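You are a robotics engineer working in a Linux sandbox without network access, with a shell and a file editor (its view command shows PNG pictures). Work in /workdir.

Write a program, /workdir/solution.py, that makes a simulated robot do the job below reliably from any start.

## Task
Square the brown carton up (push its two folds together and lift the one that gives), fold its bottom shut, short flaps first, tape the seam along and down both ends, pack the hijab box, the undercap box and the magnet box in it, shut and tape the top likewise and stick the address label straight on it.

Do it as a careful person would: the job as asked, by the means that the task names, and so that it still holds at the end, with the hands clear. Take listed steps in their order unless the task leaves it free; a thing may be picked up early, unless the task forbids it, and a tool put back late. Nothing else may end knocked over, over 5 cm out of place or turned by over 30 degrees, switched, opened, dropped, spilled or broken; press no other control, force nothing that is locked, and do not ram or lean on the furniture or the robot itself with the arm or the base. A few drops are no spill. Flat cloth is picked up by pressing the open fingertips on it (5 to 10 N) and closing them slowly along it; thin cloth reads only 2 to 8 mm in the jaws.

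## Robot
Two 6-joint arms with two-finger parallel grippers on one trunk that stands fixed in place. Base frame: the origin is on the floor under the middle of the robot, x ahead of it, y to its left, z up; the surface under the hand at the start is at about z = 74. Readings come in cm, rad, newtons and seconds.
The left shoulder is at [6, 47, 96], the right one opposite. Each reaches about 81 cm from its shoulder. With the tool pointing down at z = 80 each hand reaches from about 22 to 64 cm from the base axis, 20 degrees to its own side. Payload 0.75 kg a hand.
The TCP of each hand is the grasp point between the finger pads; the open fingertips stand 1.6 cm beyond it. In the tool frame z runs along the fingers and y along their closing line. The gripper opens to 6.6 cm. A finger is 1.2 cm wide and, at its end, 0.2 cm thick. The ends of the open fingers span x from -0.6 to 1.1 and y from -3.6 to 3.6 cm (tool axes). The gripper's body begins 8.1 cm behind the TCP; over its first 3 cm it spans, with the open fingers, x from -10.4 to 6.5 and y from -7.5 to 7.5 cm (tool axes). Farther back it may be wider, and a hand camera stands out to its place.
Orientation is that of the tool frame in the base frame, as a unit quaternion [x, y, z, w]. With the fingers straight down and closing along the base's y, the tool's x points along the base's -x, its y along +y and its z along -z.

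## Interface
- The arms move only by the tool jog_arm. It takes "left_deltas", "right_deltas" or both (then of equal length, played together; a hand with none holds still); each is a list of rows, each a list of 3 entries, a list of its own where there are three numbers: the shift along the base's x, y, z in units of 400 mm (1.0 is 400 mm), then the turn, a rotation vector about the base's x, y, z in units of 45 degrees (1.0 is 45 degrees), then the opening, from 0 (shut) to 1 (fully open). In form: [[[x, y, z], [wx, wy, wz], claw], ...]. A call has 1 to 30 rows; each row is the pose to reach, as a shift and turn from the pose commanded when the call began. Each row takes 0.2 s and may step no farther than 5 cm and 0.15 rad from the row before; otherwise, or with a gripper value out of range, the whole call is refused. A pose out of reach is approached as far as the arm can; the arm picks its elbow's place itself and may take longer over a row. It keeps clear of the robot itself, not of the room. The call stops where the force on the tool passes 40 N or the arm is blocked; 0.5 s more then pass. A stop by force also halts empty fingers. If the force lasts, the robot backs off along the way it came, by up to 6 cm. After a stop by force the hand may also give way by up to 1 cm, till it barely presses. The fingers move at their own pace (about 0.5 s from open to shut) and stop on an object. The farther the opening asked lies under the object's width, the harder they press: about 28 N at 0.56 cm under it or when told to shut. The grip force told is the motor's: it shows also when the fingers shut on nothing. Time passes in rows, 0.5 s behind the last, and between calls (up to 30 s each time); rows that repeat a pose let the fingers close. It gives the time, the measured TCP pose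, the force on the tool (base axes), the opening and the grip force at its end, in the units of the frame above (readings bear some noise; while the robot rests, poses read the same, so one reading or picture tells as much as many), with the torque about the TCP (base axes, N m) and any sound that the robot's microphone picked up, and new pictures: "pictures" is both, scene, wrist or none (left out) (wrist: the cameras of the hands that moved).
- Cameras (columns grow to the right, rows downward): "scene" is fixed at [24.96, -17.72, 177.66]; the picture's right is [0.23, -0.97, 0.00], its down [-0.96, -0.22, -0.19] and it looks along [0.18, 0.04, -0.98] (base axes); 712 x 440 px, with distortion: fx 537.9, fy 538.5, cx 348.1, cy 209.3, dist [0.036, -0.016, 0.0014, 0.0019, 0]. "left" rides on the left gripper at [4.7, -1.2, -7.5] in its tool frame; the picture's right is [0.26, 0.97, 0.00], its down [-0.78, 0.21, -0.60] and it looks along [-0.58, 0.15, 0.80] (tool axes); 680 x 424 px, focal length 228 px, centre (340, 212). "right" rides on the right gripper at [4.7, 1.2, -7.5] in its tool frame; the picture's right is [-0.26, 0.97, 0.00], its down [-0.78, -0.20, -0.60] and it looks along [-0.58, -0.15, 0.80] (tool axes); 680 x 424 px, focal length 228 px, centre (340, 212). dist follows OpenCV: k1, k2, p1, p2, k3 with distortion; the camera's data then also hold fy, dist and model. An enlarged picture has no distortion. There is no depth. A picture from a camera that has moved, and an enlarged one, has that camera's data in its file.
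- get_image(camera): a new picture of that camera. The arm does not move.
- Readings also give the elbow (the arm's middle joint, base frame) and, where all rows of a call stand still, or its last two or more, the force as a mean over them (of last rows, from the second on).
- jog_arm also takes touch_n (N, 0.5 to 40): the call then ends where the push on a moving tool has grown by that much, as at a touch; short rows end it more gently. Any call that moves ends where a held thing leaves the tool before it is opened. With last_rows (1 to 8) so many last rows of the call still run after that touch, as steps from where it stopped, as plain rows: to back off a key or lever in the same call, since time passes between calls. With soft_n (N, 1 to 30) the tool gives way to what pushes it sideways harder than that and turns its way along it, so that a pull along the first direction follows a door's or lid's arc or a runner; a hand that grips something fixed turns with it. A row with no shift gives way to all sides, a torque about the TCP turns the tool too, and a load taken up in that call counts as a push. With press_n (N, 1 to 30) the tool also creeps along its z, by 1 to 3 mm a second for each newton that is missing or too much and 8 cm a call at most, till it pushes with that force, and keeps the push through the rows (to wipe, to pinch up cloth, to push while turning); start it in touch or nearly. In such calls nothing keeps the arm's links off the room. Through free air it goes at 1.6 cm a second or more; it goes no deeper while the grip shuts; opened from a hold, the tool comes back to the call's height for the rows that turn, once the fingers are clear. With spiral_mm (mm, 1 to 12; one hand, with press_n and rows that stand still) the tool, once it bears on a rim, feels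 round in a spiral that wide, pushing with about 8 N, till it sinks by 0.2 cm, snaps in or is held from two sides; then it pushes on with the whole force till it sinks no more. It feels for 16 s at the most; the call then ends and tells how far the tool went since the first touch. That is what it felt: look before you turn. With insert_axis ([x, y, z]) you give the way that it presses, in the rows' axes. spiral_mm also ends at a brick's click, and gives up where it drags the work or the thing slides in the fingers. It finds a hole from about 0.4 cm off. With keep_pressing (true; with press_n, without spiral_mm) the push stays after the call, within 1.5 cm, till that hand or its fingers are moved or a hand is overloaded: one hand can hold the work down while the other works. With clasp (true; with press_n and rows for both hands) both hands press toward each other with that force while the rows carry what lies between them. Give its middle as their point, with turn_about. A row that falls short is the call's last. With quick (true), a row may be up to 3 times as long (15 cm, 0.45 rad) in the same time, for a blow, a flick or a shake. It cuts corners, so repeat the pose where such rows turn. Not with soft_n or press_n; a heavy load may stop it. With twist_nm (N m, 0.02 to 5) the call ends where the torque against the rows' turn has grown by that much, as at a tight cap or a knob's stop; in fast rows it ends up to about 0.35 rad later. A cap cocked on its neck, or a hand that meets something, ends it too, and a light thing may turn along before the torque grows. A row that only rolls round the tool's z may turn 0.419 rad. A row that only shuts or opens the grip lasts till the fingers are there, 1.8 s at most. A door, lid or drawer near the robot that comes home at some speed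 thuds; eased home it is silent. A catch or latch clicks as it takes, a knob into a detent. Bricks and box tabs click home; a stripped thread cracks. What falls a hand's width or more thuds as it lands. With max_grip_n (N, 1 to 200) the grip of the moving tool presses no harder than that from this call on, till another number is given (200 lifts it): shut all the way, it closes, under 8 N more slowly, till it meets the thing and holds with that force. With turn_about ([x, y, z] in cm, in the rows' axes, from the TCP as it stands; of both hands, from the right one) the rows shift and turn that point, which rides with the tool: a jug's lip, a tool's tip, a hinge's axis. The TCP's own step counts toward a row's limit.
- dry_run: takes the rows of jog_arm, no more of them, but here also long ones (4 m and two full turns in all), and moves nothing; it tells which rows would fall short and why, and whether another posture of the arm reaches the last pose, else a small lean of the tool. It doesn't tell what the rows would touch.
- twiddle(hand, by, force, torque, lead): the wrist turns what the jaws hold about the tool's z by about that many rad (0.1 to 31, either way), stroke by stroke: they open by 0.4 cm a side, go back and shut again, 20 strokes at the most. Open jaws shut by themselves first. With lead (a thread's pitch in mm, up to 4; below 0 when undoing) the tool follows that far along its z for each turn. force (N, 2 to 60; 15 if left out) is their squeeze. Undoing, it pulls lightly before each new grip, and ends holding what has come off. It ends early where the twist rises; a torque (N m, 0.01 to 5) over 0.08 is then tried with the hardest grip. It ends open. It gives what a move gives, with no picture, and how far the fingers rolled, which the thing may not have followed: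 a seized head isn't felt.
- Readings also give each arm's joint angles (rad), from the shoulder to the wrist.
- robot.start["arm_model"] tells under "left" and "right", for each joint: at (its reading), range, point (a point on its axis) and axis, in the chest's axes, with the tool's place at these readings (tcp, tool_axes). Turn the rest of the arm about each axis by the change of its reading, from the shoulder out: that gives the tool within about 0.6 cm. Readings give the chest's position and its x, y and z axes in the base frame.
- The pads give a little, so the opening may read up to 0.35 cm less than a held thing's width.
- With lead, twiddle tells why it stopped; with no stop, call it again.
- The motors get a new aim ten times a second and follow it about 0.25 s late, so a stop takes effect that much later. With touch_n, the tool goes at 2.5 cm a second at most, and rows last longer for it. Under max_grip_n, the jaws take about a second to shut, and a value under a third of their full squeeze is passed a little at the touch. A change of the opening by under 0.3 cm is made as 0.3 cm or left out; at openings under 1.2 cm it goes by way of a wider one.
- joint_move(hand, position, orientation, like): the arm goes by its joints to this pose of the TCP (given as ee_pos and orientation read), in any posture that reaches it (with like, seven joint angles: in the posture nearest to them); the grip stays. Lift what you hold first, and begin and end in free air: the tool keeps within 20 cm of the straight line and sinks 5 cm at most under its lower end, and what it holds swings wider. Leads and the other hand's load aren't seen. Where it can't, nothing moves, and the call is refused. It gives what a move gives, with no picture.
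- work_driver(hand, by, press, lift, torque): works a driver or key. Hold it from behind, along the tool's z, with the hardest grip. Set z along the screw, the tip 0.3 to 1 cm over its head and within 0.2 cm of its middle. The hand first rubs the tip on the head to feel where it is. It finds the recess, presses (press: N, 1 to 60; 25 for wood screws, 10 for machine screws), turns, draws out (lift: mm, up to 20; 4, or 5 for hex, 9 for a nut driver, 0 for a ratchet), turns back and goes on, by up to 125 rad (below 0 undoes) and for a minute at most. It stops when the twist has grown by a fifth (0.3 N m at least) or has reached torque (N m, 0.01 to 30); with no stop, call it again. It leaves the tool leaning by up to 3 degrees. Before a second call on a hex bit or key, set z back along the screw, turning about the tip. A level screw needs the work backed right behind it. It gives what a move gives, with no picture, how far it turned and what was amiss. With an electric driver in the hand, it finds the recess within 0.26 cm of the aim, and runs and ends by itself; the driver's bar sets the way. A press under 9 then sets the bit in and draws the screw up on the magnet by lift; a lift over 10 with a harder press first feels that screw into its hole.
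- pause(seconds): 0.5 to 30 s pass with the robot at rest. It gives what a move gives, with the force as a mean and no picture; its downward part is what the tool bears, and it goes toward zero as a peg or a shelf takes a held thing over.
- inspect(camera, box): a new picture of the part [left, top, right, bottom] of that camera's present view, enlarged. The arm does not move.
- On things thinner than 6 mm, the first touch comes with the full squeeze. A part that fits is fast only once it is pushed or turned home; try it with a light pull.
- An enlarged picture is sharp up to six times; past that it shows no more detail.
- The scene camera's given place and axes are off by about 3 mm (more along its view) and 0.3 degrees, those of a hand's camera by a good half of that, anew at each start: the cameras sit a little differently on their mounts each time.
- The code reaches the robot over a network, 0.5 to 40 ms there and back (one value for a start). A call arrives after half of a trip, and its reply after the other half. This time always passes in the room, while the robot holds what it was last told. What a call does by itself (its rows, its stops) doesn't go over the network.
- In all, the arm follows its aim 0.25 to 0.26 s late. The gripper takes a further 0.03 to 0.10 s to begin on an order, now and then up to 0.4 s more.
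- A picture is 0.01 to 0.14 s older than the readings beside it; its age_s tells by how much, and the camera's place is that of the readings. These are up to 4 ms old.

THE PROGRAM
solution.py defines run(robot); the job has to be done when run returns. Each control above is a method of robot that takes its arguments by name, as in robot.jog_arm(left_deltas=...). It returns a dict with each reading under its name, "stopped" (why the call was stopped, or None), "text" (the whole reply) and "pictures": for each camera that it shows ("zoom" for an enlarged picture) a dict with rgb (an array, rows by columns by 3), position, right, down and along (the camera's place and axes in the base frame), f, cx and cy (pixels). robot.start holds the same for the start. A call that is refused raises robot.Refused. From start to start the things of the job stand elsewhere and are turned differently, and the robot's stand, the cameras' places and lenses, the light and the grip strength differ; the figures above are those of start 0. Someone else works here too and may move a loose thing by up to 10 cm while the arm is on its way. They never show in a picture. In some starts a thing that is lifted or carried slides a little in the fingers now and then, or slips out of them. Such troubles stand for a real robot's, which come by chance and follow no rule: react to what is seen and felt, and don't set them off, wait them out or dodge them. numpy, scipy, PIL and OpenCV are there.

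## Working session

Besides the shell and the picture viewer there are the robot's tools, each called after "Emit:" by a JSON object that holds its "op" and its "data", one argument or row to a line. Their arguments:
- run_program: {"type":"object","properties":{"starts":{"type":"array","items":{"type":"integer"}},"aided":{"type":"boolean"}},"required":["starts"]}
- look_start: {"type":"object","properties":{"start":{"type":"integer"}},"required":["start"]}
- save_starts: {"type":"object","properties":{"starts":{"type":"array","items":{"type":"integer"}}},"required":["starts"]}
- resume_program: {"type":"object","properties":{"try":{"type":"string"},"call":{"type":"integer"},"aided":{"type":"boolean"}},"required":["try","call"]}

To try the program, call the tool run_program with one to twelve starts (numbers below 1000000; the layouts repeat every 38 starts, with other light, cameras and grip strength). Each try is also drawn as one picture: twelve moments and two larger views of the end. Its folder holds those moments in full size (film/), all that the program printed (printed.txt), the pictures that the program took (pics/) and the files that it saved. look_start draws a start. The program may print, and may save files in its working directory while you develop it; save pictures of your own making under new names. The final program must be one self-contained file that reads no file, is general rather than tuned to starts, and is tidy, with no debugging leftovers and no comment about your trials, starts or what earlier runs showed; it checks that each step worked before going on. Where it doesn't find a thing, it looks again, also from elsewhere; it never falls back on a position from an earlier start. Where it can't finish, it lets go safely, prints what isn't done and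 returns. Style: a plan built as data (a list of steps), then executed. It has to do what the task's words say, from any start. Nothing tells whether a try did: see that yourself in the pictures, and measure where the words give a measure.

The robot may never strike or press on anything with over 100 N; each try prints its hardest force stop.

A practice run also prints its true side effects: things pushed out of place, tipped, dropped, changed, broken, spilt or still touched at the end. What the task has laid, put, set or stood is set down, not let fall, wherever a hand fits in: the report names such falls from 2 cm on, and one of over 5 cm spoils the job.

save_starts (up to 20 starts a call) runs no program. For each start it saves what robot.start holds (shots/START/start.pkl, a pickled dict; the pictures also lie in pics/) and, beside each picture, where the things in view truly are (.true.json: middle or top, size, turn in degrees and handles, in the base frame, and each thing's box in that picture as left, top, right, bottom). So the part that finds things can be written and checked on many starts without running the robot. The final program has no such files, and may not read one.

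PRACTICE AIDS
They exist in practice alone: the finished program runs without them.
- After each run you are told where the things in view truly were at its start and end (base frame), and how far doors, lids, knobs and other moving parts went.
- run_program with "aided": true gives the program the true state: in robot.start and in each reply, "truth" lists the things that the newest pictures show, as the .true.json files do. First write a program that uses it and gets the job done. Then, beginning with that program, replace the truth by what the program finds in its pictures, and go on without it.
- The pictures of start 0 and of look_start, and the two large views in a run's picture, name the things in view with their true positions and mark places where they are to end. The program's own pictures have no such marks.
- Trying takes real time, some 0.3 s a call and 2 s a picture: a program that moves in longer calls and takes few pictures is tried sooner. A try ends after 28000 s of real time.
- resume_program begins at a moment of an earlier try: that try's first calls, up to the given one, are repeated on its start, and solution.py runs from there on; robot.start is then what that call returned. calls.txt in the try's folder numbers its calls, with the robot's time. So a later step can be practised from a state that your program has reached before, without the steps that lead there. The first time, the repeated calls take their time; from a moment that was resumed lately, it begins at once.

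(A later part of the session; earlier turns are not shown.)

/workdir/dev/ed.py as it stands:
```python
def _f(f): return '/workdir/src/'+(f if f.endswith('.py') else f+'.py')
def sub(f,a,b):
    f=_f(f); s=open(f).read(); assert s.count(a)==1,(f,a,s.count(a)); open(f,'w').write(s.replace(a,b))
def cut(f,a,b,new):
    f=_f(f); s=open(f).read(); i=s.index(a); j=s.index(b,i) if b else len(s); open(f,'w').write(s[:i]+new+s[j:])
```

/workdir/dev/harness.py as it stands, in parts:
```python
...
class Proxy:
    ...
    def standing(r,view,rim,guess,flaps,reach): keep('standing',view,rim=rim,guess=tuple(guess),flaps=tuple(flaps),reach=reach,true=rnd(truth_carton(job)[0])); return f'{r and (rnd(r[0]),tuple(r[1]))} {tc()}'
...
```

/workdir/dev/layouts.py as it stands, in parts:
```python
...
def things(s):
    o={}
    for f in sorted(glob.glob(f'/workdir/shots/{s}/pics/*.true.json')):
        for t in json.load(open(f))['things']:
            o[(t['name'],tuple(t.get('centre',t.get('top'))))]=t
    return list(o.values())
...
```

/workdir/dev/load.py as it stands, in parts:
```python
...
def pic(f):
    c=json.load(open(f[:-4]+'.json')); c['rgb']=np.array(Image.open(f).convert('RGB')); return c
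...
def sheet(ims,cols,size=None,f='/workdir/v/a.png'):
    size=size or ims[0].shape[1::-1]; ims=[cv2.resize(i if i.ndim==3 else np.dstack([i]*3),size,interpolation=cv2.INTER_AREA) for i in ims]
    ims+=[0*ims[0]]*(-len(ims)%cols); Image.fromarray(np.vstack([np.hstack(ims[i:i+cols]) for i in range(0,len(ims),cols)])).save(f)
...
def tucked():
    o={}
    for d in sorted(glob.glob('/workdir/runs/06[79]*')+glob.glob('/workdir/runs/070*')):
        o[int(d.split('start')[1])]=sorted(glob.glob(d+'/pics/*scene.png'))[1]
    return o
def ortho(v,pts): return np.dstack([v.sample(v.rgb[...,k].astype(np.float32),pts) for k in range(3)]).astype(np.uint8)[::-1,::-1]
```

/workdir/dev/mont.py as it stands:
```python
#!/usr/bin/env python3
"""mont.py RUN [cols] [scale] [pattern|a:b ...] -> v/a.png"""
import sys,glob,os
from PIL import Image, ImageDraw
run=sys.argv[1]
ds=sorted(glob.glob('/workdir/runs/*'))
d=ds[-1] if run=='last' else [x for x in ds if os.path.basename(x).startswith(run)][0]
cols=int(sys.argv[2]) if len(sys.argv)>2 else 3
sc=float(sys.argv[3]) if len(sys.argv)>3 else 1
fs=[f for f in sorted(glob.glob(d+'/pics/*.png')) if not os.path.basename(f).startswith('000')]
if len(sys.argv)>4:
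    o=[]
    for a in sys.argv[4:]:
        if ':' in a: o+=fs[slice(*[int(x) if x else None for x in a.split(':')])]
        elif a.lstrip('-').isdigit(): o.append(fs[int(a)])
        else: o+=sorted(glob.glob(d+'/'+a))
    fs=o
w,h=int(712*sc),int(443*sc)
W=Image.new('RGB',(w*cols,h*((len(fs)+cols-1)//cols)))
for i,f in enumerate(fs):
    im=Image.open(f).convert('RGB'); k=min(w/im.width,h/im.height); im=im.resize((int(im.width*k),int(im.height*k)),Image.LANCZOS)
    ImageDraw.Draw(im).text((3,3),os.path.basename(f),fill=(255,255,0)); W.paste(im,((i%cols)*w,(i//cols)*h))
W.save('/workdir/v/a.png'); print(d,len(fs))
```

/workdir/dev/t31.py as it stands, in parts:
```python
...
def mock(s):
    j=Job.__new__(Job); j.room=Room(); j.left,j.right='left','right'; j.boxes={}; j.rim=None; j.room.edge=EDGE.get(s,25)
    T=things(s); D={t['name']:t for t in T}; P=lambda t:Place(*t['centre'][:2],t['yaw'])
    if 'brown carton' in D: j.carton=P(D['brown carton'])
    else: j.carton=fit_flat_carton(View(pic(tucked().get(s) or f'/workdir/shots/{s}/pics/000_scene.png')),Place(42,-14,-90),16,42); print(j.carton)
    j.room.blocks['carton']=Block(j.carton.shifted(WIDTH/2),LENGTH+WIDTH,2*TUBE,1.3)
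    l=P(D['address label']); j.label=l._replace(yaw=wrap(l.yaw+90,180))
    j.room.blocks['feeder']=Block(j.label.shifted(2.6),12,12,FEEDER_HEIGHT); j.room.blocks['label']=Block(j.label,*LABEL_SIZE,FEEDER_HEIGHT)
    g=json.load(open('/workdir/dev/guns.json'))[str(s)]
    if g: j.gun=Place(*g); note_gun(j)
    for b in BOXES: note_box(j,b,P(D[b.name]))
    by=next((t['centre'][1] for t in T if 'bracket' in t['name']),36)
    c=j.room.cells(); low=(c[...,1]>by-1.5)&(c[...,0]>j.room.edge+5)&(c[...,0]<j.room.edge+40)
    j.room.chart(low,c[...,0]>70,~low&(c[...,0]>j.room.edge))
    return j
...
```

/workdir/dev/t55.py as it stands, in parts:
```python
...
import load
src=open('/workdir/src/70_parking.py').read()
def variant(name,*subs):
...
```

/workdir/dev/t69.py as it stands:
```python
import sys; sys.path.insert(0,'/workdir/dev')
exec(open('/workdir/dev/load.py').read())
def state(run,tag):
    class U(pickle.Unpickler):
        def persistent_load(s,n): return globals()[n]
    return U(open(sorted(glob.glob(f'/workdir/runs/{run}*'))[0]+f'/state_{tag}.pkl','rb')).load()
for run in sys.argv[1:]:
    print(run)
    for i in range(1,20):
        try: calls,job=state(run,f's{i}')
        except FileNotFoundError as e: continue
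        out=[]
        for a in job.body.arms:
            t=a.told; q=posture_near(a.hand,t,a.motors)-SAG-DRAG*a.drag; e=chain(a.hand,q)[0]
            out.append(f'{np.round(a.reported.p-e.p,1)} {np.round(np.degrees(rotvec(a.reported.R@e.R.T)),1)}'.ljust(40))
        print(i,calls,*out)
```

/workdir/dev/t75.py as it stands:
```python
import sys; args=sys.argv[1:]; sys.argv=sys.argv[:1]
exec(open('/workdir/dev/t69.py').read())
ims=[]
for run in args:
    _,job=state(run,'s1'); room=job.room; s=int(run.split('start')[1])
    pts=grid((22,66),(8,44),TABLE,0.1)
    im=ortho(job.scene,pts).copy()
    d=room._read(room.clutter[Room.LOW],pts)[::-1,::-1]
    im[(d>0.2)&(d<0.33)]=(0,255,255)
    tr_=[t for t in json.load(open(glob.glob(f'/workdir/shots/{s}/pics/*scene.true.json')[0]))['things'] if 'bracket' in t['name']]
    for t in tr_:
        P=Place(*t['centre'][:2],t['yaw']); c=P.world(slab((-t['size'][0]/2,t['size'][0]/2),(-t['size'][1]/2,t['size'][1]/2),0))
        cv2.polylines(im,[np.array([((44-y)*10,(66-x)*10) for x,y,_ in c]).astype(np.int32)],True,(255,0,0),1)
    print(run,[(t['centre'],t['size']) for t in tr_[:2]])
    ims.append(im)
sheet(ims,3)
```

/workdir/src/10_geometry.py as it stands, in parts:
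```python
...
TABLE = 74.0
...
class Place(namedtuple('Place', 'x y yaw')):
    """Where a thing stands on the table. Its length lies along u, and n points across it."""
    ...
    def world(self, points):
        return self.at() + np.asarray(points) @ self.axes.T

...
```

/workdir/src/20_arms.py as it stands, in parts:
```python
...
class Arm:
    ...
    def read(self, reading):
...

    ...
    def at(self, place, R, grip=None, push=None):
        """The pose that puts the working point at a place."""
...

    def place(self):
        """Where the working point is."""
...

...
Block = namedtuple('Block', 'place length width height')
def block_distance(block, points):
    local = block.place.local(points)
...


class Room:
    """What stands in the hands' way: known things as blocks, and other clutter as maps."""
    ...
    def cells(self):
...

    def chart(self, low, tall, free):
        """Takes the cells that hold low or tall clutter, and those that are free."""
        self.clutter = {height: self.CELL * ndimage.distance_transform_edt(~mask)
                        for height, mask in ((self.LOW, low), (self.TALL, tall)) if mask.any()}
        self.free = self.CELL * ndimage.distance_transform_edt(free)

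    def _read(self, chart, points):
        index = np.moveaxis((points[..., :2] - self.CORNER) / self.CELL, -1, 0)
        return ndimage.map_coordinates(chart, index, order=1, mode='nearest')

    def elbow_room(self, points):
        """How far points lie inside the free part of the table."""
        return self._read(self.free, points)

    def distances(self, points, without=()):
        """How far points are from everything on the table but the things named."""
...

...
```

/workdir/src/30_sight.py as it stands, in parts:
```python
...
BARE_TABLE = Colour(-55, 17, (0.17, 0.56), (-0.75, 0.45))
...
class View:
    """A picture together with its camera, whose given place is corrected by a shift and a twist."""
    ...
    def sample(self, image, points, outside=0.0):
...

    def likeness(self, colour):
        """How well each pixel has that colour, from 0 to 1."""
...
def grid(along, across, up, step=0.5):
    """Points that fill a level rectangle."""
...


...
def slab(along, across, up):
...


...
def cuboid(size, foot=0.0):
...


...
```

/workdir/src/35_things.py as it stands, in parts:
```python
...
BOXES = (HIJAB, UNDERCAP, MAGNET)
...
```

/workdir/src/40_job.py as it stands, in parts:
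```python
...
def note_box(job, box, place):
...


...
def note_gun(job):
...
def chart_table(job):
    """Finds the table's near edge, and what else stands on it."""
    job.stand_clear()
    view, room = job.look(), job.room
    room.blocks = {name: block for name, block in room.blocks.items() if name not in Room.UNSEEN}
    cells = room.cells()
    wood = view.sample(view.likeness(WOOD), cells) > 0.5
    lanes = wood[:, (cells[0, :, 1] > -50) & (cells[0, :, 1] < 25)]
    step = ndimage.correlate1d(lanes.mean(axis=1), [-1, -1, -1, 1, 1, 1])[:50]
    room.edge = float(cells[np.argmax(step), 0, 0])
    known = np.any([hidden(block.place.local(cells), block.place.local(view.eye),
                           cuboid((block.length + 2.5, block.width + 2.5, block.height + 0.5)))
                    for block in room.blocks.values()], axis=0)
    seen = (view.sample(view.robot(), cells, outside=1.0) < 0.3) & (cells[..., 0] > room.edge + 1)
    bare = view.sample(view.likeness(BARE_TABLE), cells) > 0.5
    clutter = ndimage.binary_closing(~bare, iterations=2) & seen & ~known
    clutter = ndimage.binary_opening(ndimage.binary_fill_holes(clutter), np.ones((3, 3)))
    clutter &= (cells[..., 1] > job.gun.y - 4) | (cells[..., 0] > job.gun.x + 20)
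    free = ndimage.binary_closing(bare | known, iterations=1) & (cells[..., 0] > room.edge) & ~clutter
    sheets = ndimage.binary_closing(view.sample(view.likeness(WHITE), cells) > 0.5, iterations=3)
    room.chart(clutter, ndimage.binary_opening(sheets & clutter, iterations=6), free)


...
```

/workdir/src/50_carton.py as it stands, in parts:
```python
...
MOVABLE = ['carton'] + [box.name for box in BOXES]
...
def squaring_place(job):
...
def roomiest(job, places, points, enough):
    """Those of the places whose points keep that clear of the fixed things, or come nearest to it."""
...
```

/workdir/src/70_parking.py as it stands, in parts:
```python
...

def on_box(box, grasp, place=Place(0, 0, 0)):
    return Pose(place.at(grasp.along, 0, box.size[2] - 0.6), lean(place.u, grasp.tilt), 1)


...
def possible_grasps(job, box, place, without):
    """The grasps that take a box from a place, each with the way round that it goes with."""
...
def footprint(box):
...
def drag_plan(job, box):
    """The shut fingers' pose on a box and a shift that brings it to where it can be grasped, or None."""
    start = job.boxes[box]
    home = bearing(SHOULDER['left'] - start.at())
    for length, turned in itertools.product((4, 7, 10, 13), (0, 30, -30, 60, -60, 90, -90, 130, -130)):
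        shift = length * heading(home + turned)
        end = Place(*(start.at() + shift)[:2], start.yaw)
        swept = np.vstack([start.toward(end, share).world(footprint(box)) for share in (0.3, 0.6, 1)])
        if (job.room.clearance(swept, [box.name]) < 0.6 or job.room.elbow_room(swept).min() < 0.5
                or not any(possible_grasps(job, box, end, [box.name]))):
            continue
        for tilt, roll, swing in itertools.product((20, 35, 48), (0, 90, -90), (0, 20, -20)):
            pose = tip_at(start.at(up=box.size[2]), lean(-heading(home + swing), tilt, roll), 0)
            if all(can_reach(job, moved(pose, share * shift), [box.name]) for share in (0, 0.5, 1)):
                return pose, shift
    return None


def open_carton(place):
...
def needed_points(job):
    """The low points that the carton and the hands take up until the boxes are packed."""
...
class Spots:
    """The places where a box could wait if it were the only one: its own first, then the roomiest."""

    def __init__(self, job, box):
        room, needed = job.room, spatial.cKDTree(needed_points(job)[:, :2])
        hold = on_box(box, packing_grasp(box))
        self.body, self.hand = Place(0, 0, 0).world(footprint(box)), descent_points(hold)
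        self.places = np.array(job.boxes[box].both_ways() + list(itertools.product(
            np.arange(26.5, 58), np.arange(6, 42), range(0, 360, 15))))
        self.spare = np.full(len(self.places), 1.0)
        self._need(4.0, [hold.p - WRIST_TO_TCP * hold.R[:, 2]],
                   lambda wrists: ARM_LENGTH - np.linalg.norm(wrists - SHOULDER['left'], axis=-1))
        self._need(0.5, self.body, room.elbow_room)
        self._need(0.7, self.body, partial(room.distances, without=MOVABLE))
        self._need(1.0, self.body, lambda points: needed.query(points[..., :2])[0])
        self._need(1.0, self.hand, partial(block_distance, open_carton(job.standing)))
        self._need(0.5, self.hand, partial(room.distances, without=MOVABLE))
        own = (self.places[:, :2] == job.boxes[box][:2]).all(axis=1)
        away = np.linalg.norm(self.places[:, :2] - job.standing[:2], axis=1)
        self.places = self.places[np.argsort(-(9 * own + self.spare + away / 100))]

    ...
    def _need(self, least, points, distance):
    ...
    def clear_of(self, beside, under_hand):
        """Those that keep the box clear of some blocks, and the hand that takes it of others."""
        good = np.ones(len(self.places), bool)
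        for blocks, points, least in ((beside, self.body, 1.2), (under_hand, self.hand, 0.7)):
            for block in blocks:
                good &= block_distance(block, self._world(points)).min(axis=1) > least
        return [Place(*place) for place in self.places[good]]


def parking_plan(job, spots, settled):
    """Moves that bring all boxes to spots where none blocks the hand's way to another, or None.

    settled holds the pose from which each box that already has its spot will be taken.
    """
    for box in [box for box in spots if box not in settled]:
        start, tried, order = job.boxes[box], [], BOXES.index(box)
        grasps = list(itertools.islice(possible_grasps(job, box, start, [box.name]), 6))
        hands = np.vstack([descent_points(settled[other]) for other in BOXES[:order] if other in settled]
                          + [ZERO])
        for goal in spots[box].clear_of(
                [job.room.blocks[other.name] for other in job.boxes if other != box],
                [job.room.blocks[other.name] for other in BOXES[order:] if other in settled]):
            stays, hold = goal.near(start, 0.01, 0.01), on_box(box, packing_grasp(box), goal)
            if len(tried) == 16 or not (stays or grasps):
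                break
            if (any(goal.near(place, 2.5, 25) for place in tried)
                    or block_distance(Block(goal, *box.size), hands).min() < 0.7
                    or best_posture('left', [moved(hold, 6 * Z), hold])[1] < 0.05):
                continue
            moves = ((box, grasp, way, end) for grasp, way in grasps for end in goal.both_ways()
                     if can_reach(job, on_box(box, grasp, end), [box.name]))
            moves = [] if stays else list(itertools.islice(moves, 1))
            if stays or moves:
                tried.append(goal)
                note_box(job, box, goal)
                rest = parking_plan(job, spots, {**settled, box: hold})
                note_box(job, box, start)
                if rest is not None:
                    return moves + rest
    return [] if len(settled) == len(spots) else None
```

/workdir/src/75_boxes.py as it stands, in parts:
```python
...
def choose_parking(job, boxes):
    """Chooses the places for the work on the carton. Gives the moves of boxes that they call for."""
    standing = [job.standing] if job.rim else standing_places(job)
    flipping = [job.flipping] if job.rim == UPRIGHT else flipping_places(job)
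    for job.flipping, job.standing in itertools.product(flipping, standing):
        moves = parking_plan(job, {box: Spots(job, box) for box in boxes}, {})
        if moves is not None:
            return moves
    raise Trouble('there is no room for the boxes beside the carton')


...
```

```bash
cd /workdir/dev; python - <<'E'
from ed import *
cut('40_job','    bare = view.sample(view.likeness(BARE_TABLE), cells) > 0.5','    free = ndimage','''    bare = view.sample(view.likeness(BARE_TABLE), cells) > 0.5
    clutter = ndimage.binary_closing(~bare, iterations=2) & seen & ~known
    clutter = ndimage.binary_opening(ndimage.binary_fill_holes(clutter), np.ones((3, 3)))
    clutter &= (cells[..., 1] > job.gun.y - 4) | (cells[..., 0] > job.gun.x + 20)
    # The foot of a shiny thing mirrors the table, so only its upper part shows.
    behind = cells + (cells - view.eye) * 2 / (view.eye[2] - TABLE)
    clutter |= room.read(clutter.astype(float), behind) > 0.4
''')
E
sed -i 's/self\._read(/self.read(/; s/def _read(/def read(/' ../src/20_arms.py; sed -i 's/room._read/room.read/' t75.py
cat > t76.py <<'E'
from t31 import *
T=tucked(); print(sorted(T))
ims=[]
for s in (map(int,sys.argv[1:]) if sys.argv[1:] else sorted(T)):
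    t0=time.time(); j=mock(s); v=View(pic(T[s])); j.scene=v; j.look=lambda:v; j.stand_clear=lambda *a:None
    if not getattr(j,'gun',None): j.gun=Place(50,-50,0); note_gun(j)
    chart_table(j); j.squaring=squaring_place(j); o=f'{s:2} edge {j.room.edge} sq {j.squaring.y} '
    b0=[t for t in things(s) if 'bracket' in t['name']]
    br=[Block(Place(j.room.edge//5*5+(5 if j.room.edge%5>2.5 else 0)+7.5+5.8*k,b0[0]['centre'][1],90),1.6,2.6,4.2) for k in range(6)] if b0 else []
    cover=[round(float(j.room.distances(b.place.world(slab((-.8,.8),(-1.3,1.3),1)),MOVABLE).max()),1) for b in br]
    for k in range(5):
      stuck=[b for b in BOXES if not any(possible_grasps(j,b,j.boxes[b],MOVABLE[1:]))]
      d=next(((b,d) for b in stuck for d in [drag_plan(j,b)] if d),None)
      if d: b,(p,sh)=d; o+=f'drag {b.name[0]} '; note_box(j,b,Place(*(j.boxes[b].at()+sh)[:2],j.boxes[b].yaw)); continue
      try: plan=choose_parking(j,[b for b in BOXES if b not in stuck])
      except Trouble: plan=None
      o+=f'| {j.standing.y} {j.flipping.y} '
      for b,g,w,e in plan or []: note_box(j,b,e); o+=f'{b.name[0]}{g.tilt} '
      if not stuck or not plan: break
    if plan is None or stuck: o+=' STUCK '
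    gap=[round(min([float(block_distance(k,j.boxes[b].world(footprint(b))).min()) for k in br]+[9]),1) for b in BOXES]
    print(o,'by',b0 and b0[0]['centre'][1],'miss',cover,'gap',gap,f'{time.time()-t0:.0f}s',flush=True)
E
python t76.py
```

```text
[1, 6, 8, 10, 12, 15, 26, 29, 32, 36]
 1 edge 30.0 sq -6 | -4 -4 h0 u15 m0  by 40.5 miss [0.5, 0.7, 0.7, 0.8, 1.0, 0.9] gap [4.0, 9.0, 2.5] 7s
 6 edge 25.0 sq -17 drag m | -8 -10 h28 u0 m15  by [] miss [] gap [9, 9, 9] 12s
 8 edge 24.5 sq -8 | -4 -7 h0 m0  by 35.5 miss [0.9, 1.0, 1.0, 1.2, 1.1, 1.1] gap [2.3, 9, 2.0] 5s
10 edge 25.0 sq -12 | -4 -4 h0 u15 m0  by 35.5 miss [0.5, 0.5, 0.8, 0.9, 1.0, 0.9] gap [2.3, 1.7, 1.4] 5s
12 edge 24.0 sq -8 drag m | -4 -7 u0 h0 m28  by 35.5 miss [1.3, 1.4, 1.5, 0.8, 1.0, 0.9] gap [2.6, 3.3, 0.5] 5s
Place(x=np.float64(48.95854545454546), y=np.float64(-9.904), yaw=np.float64(-89.83782136118268))
15 edge 29.5 sq -13 | -4 -10 h15 drag u | -4 -10 u15  by 35.5 miss [0.5, 0.7, 0.6, 0.3, 4.5, 9.7] gap [2.6, 9, 4.7] 10s
26 edge 35.0 sq -6 | -4 -4 h28 u0  by 40.5 miss [0.9, 1.0, 1.0, 1.0, 2.3, 5.8] gap [1.9, 9, 8.7] 5s
Place(x=np.float64(45.275636363636366), y=np.float64(-8.664727272727273), yaw=np.float64(-99.85500878616908))
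29 edge 30.0 sq -11 | -4 -4 h0 u15  by 40.5 miss [0.5, 0.5, 0.7, 0.9, 0.7, 0.7] gap [8.5, 3.7, 7.0] 10s
32 edge 25.0 sq -17 | -4 -10 h0 u0 m40  by 30.5 miss [1.2, 1.0, 1.2, 1.2, 1.3, 1.2] gap [1.7, 0.7, 6.8] 6s
Place(x=np.float64(47.77163636363637), y=np.float64(-18.11927272727273), yaw=np.float64(-93.4457796813771))
36 edge 25.0 sq -17 | -4 -10 h0 u0  by 30.5 miss [6.3, 0.6, 0.8, 0.9, 0.7, 0.5] gap [2.3, 1.5, 6.1] 8s
```

```bash
cd /workdir/dev; cat > t77.py <<'E'
import sys; args=sys.argv[1:]; sys.argv=sys.argv[:1]
exec(open('/workdir/dev/t69.py').read())
from t31 import mock
def err(room,s):
    b0=[t for t in things(s) if 'bracket' in t['name']]
    if not b0: return None
    x0=min(t['centre'][0] for t in b0); e=5*round(room.edge/5); x0=e+7.5; by=b0[0]['centre'][1]
    d=lambda p:room.read(room.clutter[Room.LOW],np.array(p))
    return np.array([2-d([[x0+5.8*k+dx,by-2.8,75] for dx in (-1.3,0,1.3)]).max() for k in range(6)]).round(1).tolist()
def rechart(j):
    v=j.scene; j.look=lambda:v; j.stand_clear=lambda *a:None; chart_table(j); return j.room
for run in '146_start0 146_start2 146_start4 146_start5 146_start9 122_start1 139_start3 139_start7 139_start8'.split():
    _,j=state(run,'s1'); s=int(run.split('start')[1]); print(run,err(j.room,s),err(rechart(j),s))
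E
python t77.py
```

```text
146_start0 [-1.4, -1.4, -1.5, -1.6, -1.7, -1.8] [-0.4, -0.6, -0.5, -0.5, -0.6, -0.7]
146_start2 [-0.9, -1.0, -0.4, -0.5, -0.6, -1.6] [-0.4, -0.4, 0.2, 0.1, 0.1, -1.1]
146_start4 [-1.1, -1.2, -1.3, -2.1, -4.7, -6.8] [-0.2, -0.1, -0.2, -1.1, -4.6, -5.8]
146_start5 [-1.1, -1.0, -1.3, -1.4, -1.4, -1.3] [-0.7, -0.4, -0.6, -0.7, -0.8, -0.4]
146_start9 [-0.4, -0.4, -0.6, -0.7, -0.6, -0.7] [0.0, 0.1, -0.2, -0.3, 0.1, 0.0]
122_start1 [-0.9, -1.0, -1.3, -1.1, -1.9, -2.0] [0.0, 0.1, -0.2, -0.0, -0.8, -0.7]
139_start3 [-0.8, -1.3, -1.4, -1.6, -1.7, -1.8] [-0.3, -0.8, -0.8, -0.9, -1.0, -0.9]
139_start7 [-4.7, -0.4, -0.4, -0.5, -0.4, -0.4] [-4.1, 0.1, 0.1, 0.1, 0.2, 0.2]
139_start8 [-0.8, -0.9, -0.9, -0.8, -0.9, -0.9] [0.6, 0.6, 0.4, 0.5, 0.4, 0.5]
```

```bash
cd /workdir/dev; python - <<'E'
from ed import *
sub('40_job','cuboid((block.length + 2.5, block.width + 2.5, block.height + 0.5)))','cuboid((block.length + 1.2, block.width + 1.2, block.height + 0.2)))')
sub('20_arms','self.clutter = {height: self.CELL * ndimage.distance_transform_edt(~mask)\n','self.clutter = {height: self.CELL * np.maximum(ndimage.distance_transform_edt(~mask) - 0.8, 0)\n')
E
cat >> t77.py <<'E'
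ims=[]
for run in '146_start0 146_start2 146_start4 146_start5 146_start6 146_start9 122_start1 139_start3 139_start7 139_start8'.split():
    _,j=state(run,'s1'); room=rechart(j); pts=grid((22,72),(-66,46),TABLE,0.25); im=ortho(j.scene,pts).copy()
    d=room.read(room.clutter[Room.LOW],pts)[::-1,::-1]; im[(d>0.05)&(d<0.3)]=(0,255,255); ims.append(im)
sheet(ims,3)
E
python t77.py | cut -d']' -f2-
```

```text
 [-0.0, -0.2, -0.1, -0.1, -0.2, -0.3]
 [0.2, 0.0, 0.6, 0.5, 0.5, -0.7]
 [0.2, 0.3, 0.2, -0.7, -4.2, -5.4]
 [-0.3, 0.0, -0.2, -0.3, -0.4, -0.0]
 [0.4, 0.5, 0.2, 0.1, 0.5, 0.4]
 [0.4, 0.5, 0.2, 0.4, -0.4, -0.3]
 [0.1, -0.4, -0.4, -0.5, -0.6, -0.5]
 [-3.7, 0.5, 0.5, 0.5, 0.6, 0.6]
 [1.0, 1.0, 0.8, 0.9, 0.8, 0.9]
```

View /workdir/v/a.png

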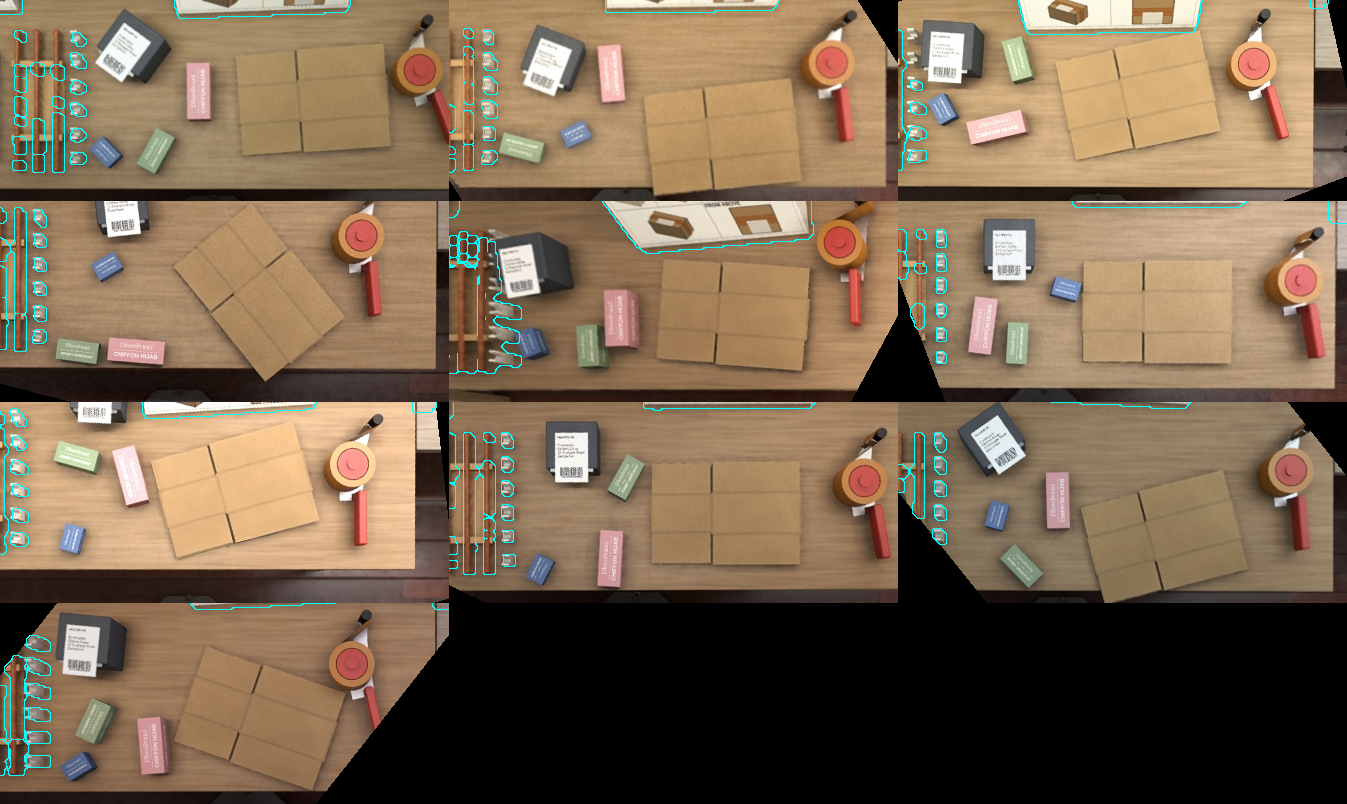

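```bash
cd /workdir/dev; cat > t78.py <<'E'
import sys; args=sys.argv[1:]; sys.argv=sys.argv[:1]
exec(open('/workdir/dev/t69.py').read())
import time
for run in args:
    _,j=state(run,'s1'); v=j.scene; j.look=lambda:v; j.stand_clear=lambda *a:None; chart_table(j); t0=time.time(); o=run+' '
    for k in range(5):
      stuck=[b for b in BOXES if not any(possible_grasps(j,b,j.boxes[b],MOVABLE[1:]))]
      d=next(((b,d) for b in stuck for d in [drag_plan(j,b)] if d),None)
      if d: b,(p,sh)=d; o+=f'drag {b.name[0]} '; note_box(j,b,Place(*(j.boxes[b].at()+sh)[:2],j.boxes[b].yaw)); continue
      try: plan=choose_parking(j,[b for b in BOXES if b not in stuck])
      except Trouble: plan=None
      o+=f'| {j.standing.y} {j.flipping.y} '
      for b,g,w,e in plan or []: note_box(j,b,e); o+=f'{b.name[0]}{g.tilt} {np.round(e)} '
      if not stuck or not plan: break
    if plan is None or stuck: o+=' STUCK '
    print(o,f'{time.time()-t0:.0f}s')
E
(python t78.py 146_start0 146_start6 146_start9 146_start4 > /tmp/a.txt &  python t31.py 0 14 16 24 25 35 37 12 15 31 32 36 > /tmp/b.txt; wait); cat /tmp/a.txt /tmp/b.txt
```

```text
146_start0 | -8 -16 m0 [46. 17. 15.] u0 [ 30.  19. 255.] h40 [38. 17. 90.]  74s
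146_start6 drag m | -8 -10 h28 [ 52.   7. 330.] m15 [30. 23. 90.] u0 [ 38.  19. 285.]  11s
146_start9 drag m | -4 -10 u15 [30. 24. 90.] m0 [ 52.  29. 285.]  5s
146_start4 | -4 -7 h0 [30. 30. 90.]  5s
 0 sq -17 | -4 -10 of [-10, -13, -16, -7, -4] STUCK [0, 0, 0] 0.5s
14 sq -17 | -4 -10 of [-10, -13, -16, -7, -4] STUCK [0, 0, 0] 0.5s
16 sq -17 | -4 -10 of [-10, -13, -16, -7, -4] STUCK [0, 0, 0] 0.3s
24 sq -17 | -4 -10 of [-10, -13, -16, -7, -4] STUCK [0, 0, 0] 0.4s
25 sq -17 | -4 -10 of [-10, -13, -16, -7, -4] STUCK [0, 0, 0] 0.3s
35 sq -17 | -4 -10 of [-10, -13, -16, -7, -4] STUCK [0, 0, 0] 0.4s
37 sq -17 | -4 -10 of [-10, -13, -16, -7, -4] STUCK [0, 0, 0] 0.4s
12 sq -14 | -4 -10 of [-10, -13, -16, -7, -4] STUCK [0, 0, 0] 0.5s
Place(x=np.float64(48.95854545454546), y=np.float64(-9.904), yaw=np.float64(-89.83782136118268))
15 sq -13 | -4 -10 of [-10, -13, -7, -4] STUCK [0, 0, 0] 4.7s
Place(x=np.float64(54.31709090909091), y=np.float64(-16.356363636363632), yaw=np.float64(-95.34348376399237))
31 sq -16 | -4 -10 of [-10, -13, -7, -4] STUCK [0, 0, 0] 3.9s
32 sq -17 | -4 -10 of [-10, -13, -16, -7, -4] STUCK [0, 0, 0] 0.5s
Place(x=np.float64(47.77163636363637), y=np.float64(-18.11927272727273), yaw=np.float64(-93.4457796813771))
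36 sq -17 | -4 -10 of [-10, -13, -16, -7, -4] STUCK [0, 0, 0] 4.6s
```

View /workdir/v/a.png

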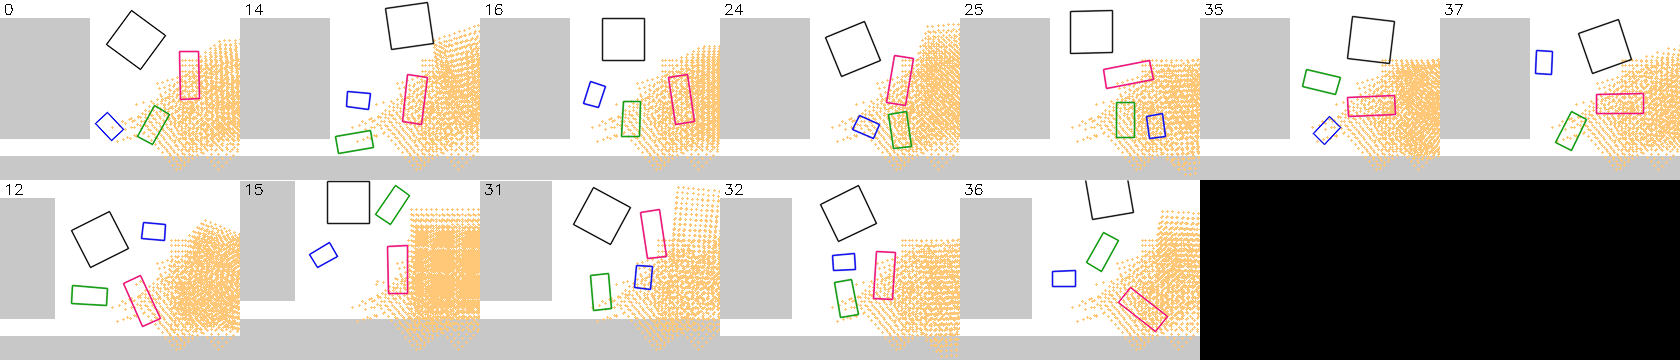

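```bash
cd /workdir/dev; sed -i "s/j.rim=None; j.room.edge=EDGE.get(s,25)/j.rim=None; j.room.edge=EDGE.get(s,25); [j.room.blocks.pop(k) for k in Room.UNSEEN]/; s/c\[...,1\]>by-1.5/c[...,1]>by-1.2/" t31.py; (timeout 550 python t31.py 16 25 35 37 12 32 36 > /tmp/a.txt &  sleep 1; timeout 550 python t31.py 0 14 24 > /tmp/b.txt; wait); cat /tmp/a.txt /tmp/b.txt
```

```text
16 sq -17 drag h [-2.  3.] | -4 -13 of [-10, -13, -16, -7] u0  m15  h28  9.3s
25 sq -17 | -6 -16 of [-10, -13, -16, -7] m40  h40  u0  67.7s
35 sq -17 | -4 -10 of [-10, -13, -16] h0  u0  m0  1.9s
37 sq -17 drag m [-3. -2.] | -4 -10 of [-10, -13, -16] u15  m15  h0  2.1s
12 sq -8 drag m [-7. -2.] | -8 -4 of [-7, -4] STUCK [50, 54, 1] 39.1s
32 sq -17 | -4 -10 of [-10, -13, -16, -7, -4] u0  m40  h0  12.0s
Place(x=np.float64(47.77163636363637), y=np.float64(-18.11927272727273), yaw=np.float64(-93.4457796813771))
36 sq -17 | -4 -10 of [-10, -13, -7, -4] h0  u0  8.1s
 0 sq -17 drag h [-3.  3.] | -8 -7 of [-10, -13, -16, -7] STUCK [8, 48, 21] 49.6s
14 sq -17 | -4 -10 of [-10, -13, -16, -7] h0  m0  u0  2.7s
24 sq -17 | -8 -16 of [-10, -13, -16, -7] h28  u0  m0  26.5s
```

```bash
cd /workdir/dev; python - <<'E'
from ed import *
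sub('70_parking','''    """The places where a box could wait if it were the only one: its own first, then the roomiest."""

    def __init__(self, job, box):
        room, needed = job.room, spatial.cKDTree(needed_points(job)[:, :2])
''','''    """The places where a box could wait if it were the only one: its own first, then the roomiest.

    margin is the room to keep where a touch would do no harm: to the carton and the other boxes.
    """

    def __init__(self, job, box, margin):
        room, needed, self.margin = job.room, spatial.cKDTree(needed_points(job)[:, :2]), margin
''')
sub('70_parking','''        self._need(1.0, self.body, lambda points: needed.query(points[..., :2])[0])
        self._need(1.0, self.hand, partial(block_distance, open_carton(job.standing)))
''','''        self._need(0.4 + 0.6 * margin, self.body, lambda points: needed.query(points[..., :2])[0])
        self._need(margin, self.hand, partial(block_distance, open_carton(job.standing)))
''')
sub('70_parking','((beside, self.body, 1.2), (under_hand, self.hand, 0.7))','((beside, self.body, 0.7 + self.margin / 2), (under_hand, self.hand, 0.7))')
sub('75_boxes','''    for job.flipping, job.standing in itertools.product(flipping, standing):
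        moves = parking_plan(job, {box: Spots(job, box) for box in boxes}, {})
''','''    for margin, job.flipping, job.standing in itertools.product((1, 0), flipping, standing):
        moves = parking_plan(job, {box: Spots(job, box, margin) for box in boxes}, {})
''')
sub('70_parking','''    for length, turned in itertools.product((4, 7, 10, 13), (0, 30, -30, 60, -60, 90, -90, 130, -130)):
''','''    for choice, length, turned in itertools.product((6, 1), (4, 7, 10, 13), (0, 30, -30, 60, -60, 90, -90, 130, -130)):
''')
sub('70_parking','''                or not any(possible_grasps(job, box, end, [box.name]))):''','''                or len(first(choice, possible_grasps(job, box, end, [box.name]))) < choice):''')
sub('70_parking','list(itertools.islice(possible_grasps(job, box, start, [box.name]), 6))','first(6, possible_grasps(job, box, start, [box.name]))')
sub('70_parking','list(itertools.islice(moves, 1))','first(1, moves)')
sub('70_parking','''def on_box(''','''def take(count, things):
    return list(itertools.islice(things, count))


def on_box(''')
E
sed -i 's/first(choice,/take(choice,/; s/first(6, /take(6, /; s/first(1, /take(1, /' ../src/70_parking.py; (timeout 570 python t31.py 12 15 31 9 26 25 > /tmp/a.txt &  sleep 1; timeout 570 python t31.py 0 16 37 > /tmp/b.txt; wait); cat /tmp/a.txt /tmp/b.txt
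```

```text
12 sq -8 drag m [-9. -3.] | -4 -7 of [-7, -4] h0  u0  m15  48.2s
Place(x=np.float64(48.95854545454546), y=np.float64(-9.904), yaw=np.float64(-89.83782136118268))
15 sq -13 | -4 -10 of [-10, -7, -4] h15 drag u [-10.   1.] | -4 -10 of [-10, -7, -4] u15  m0  11.8s
Place(x=np.float64(54.31709090909091), y=np.float64(-16.356363636363632), yaw=np.float64(-95.34348376399237))
31 sq -16 | -4 -10 of [-10, -13, -7, -4] u0  m0 drag h [-3.  3.] | -6 -13 of [-10, -13, -7, -4] u0  m0  h28  66.6s
 9 sq -13 drag m [-3.  3.] | -4 -10 of [-10, -13, -16, -7, -4] u0  m0  3.7s
26 sq -6 | -4 -4 of [-4] h28  u0  m0  4.2s
25 sq -17 | -6 -16 of [-10, -13, -16, -7] m40  h40  u0  61.6s
 0 sq -17 drag h [-3.  3.] | -8 -10 of [-10, -13, -16, -7] u0  m15  h15  68.6s
16 sq -17 drag h [-2.  3.] | -4 -13 of [-10, -13, -16, -7] u0  m15  h28  9.1s
37 sq -17 drag m [-2. -3.] | -4 -10 of [-10, -13, -16] u0  m0  h0  2.2s
```

```bash
cd /workdir; ls runs/146_start0/pics/*.png | xargs -n1 basename | awk -F_ '$1>=520 && $1<=700' | tr '\n' ' '
```

```text
523_zoom.png 524_scene.png 528_left.png 536_scene.png 537_left.png 545_zoom.png 546_zoom.png 547_scene.png 548_scene.png 549_scene.png 553_left.png 560_left.png 570_left.png 577_left.png 585_scene.png 586_scene.png 587_scene.png 591_left.png 599_scene.png 600_left.png 608_zoom.png 609_zoom.png 610_scene.png 614_left.png 622_scene.png 623_left.png 632_zoom.png 633_zoom.png 637_scene.png 648_zoom.png 650_scene.png 664_zoom.png 665_zoom.png 667_scene.png 685_zoom.png 686_zoom.png 690_scene.png 
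```

```bash
cd /workdir; python dev/mont.py 146_start0 3 0.62 pics/528_left.png pics/537_left.png pics/545_zoom.png pics/600_left.png pics/608_zoom.png pics/623_left.png pics/632_zoom.png pics/648_zoom.png pics/664_zoom.png
```

```text
/workdir/runs/146_start0 9
```

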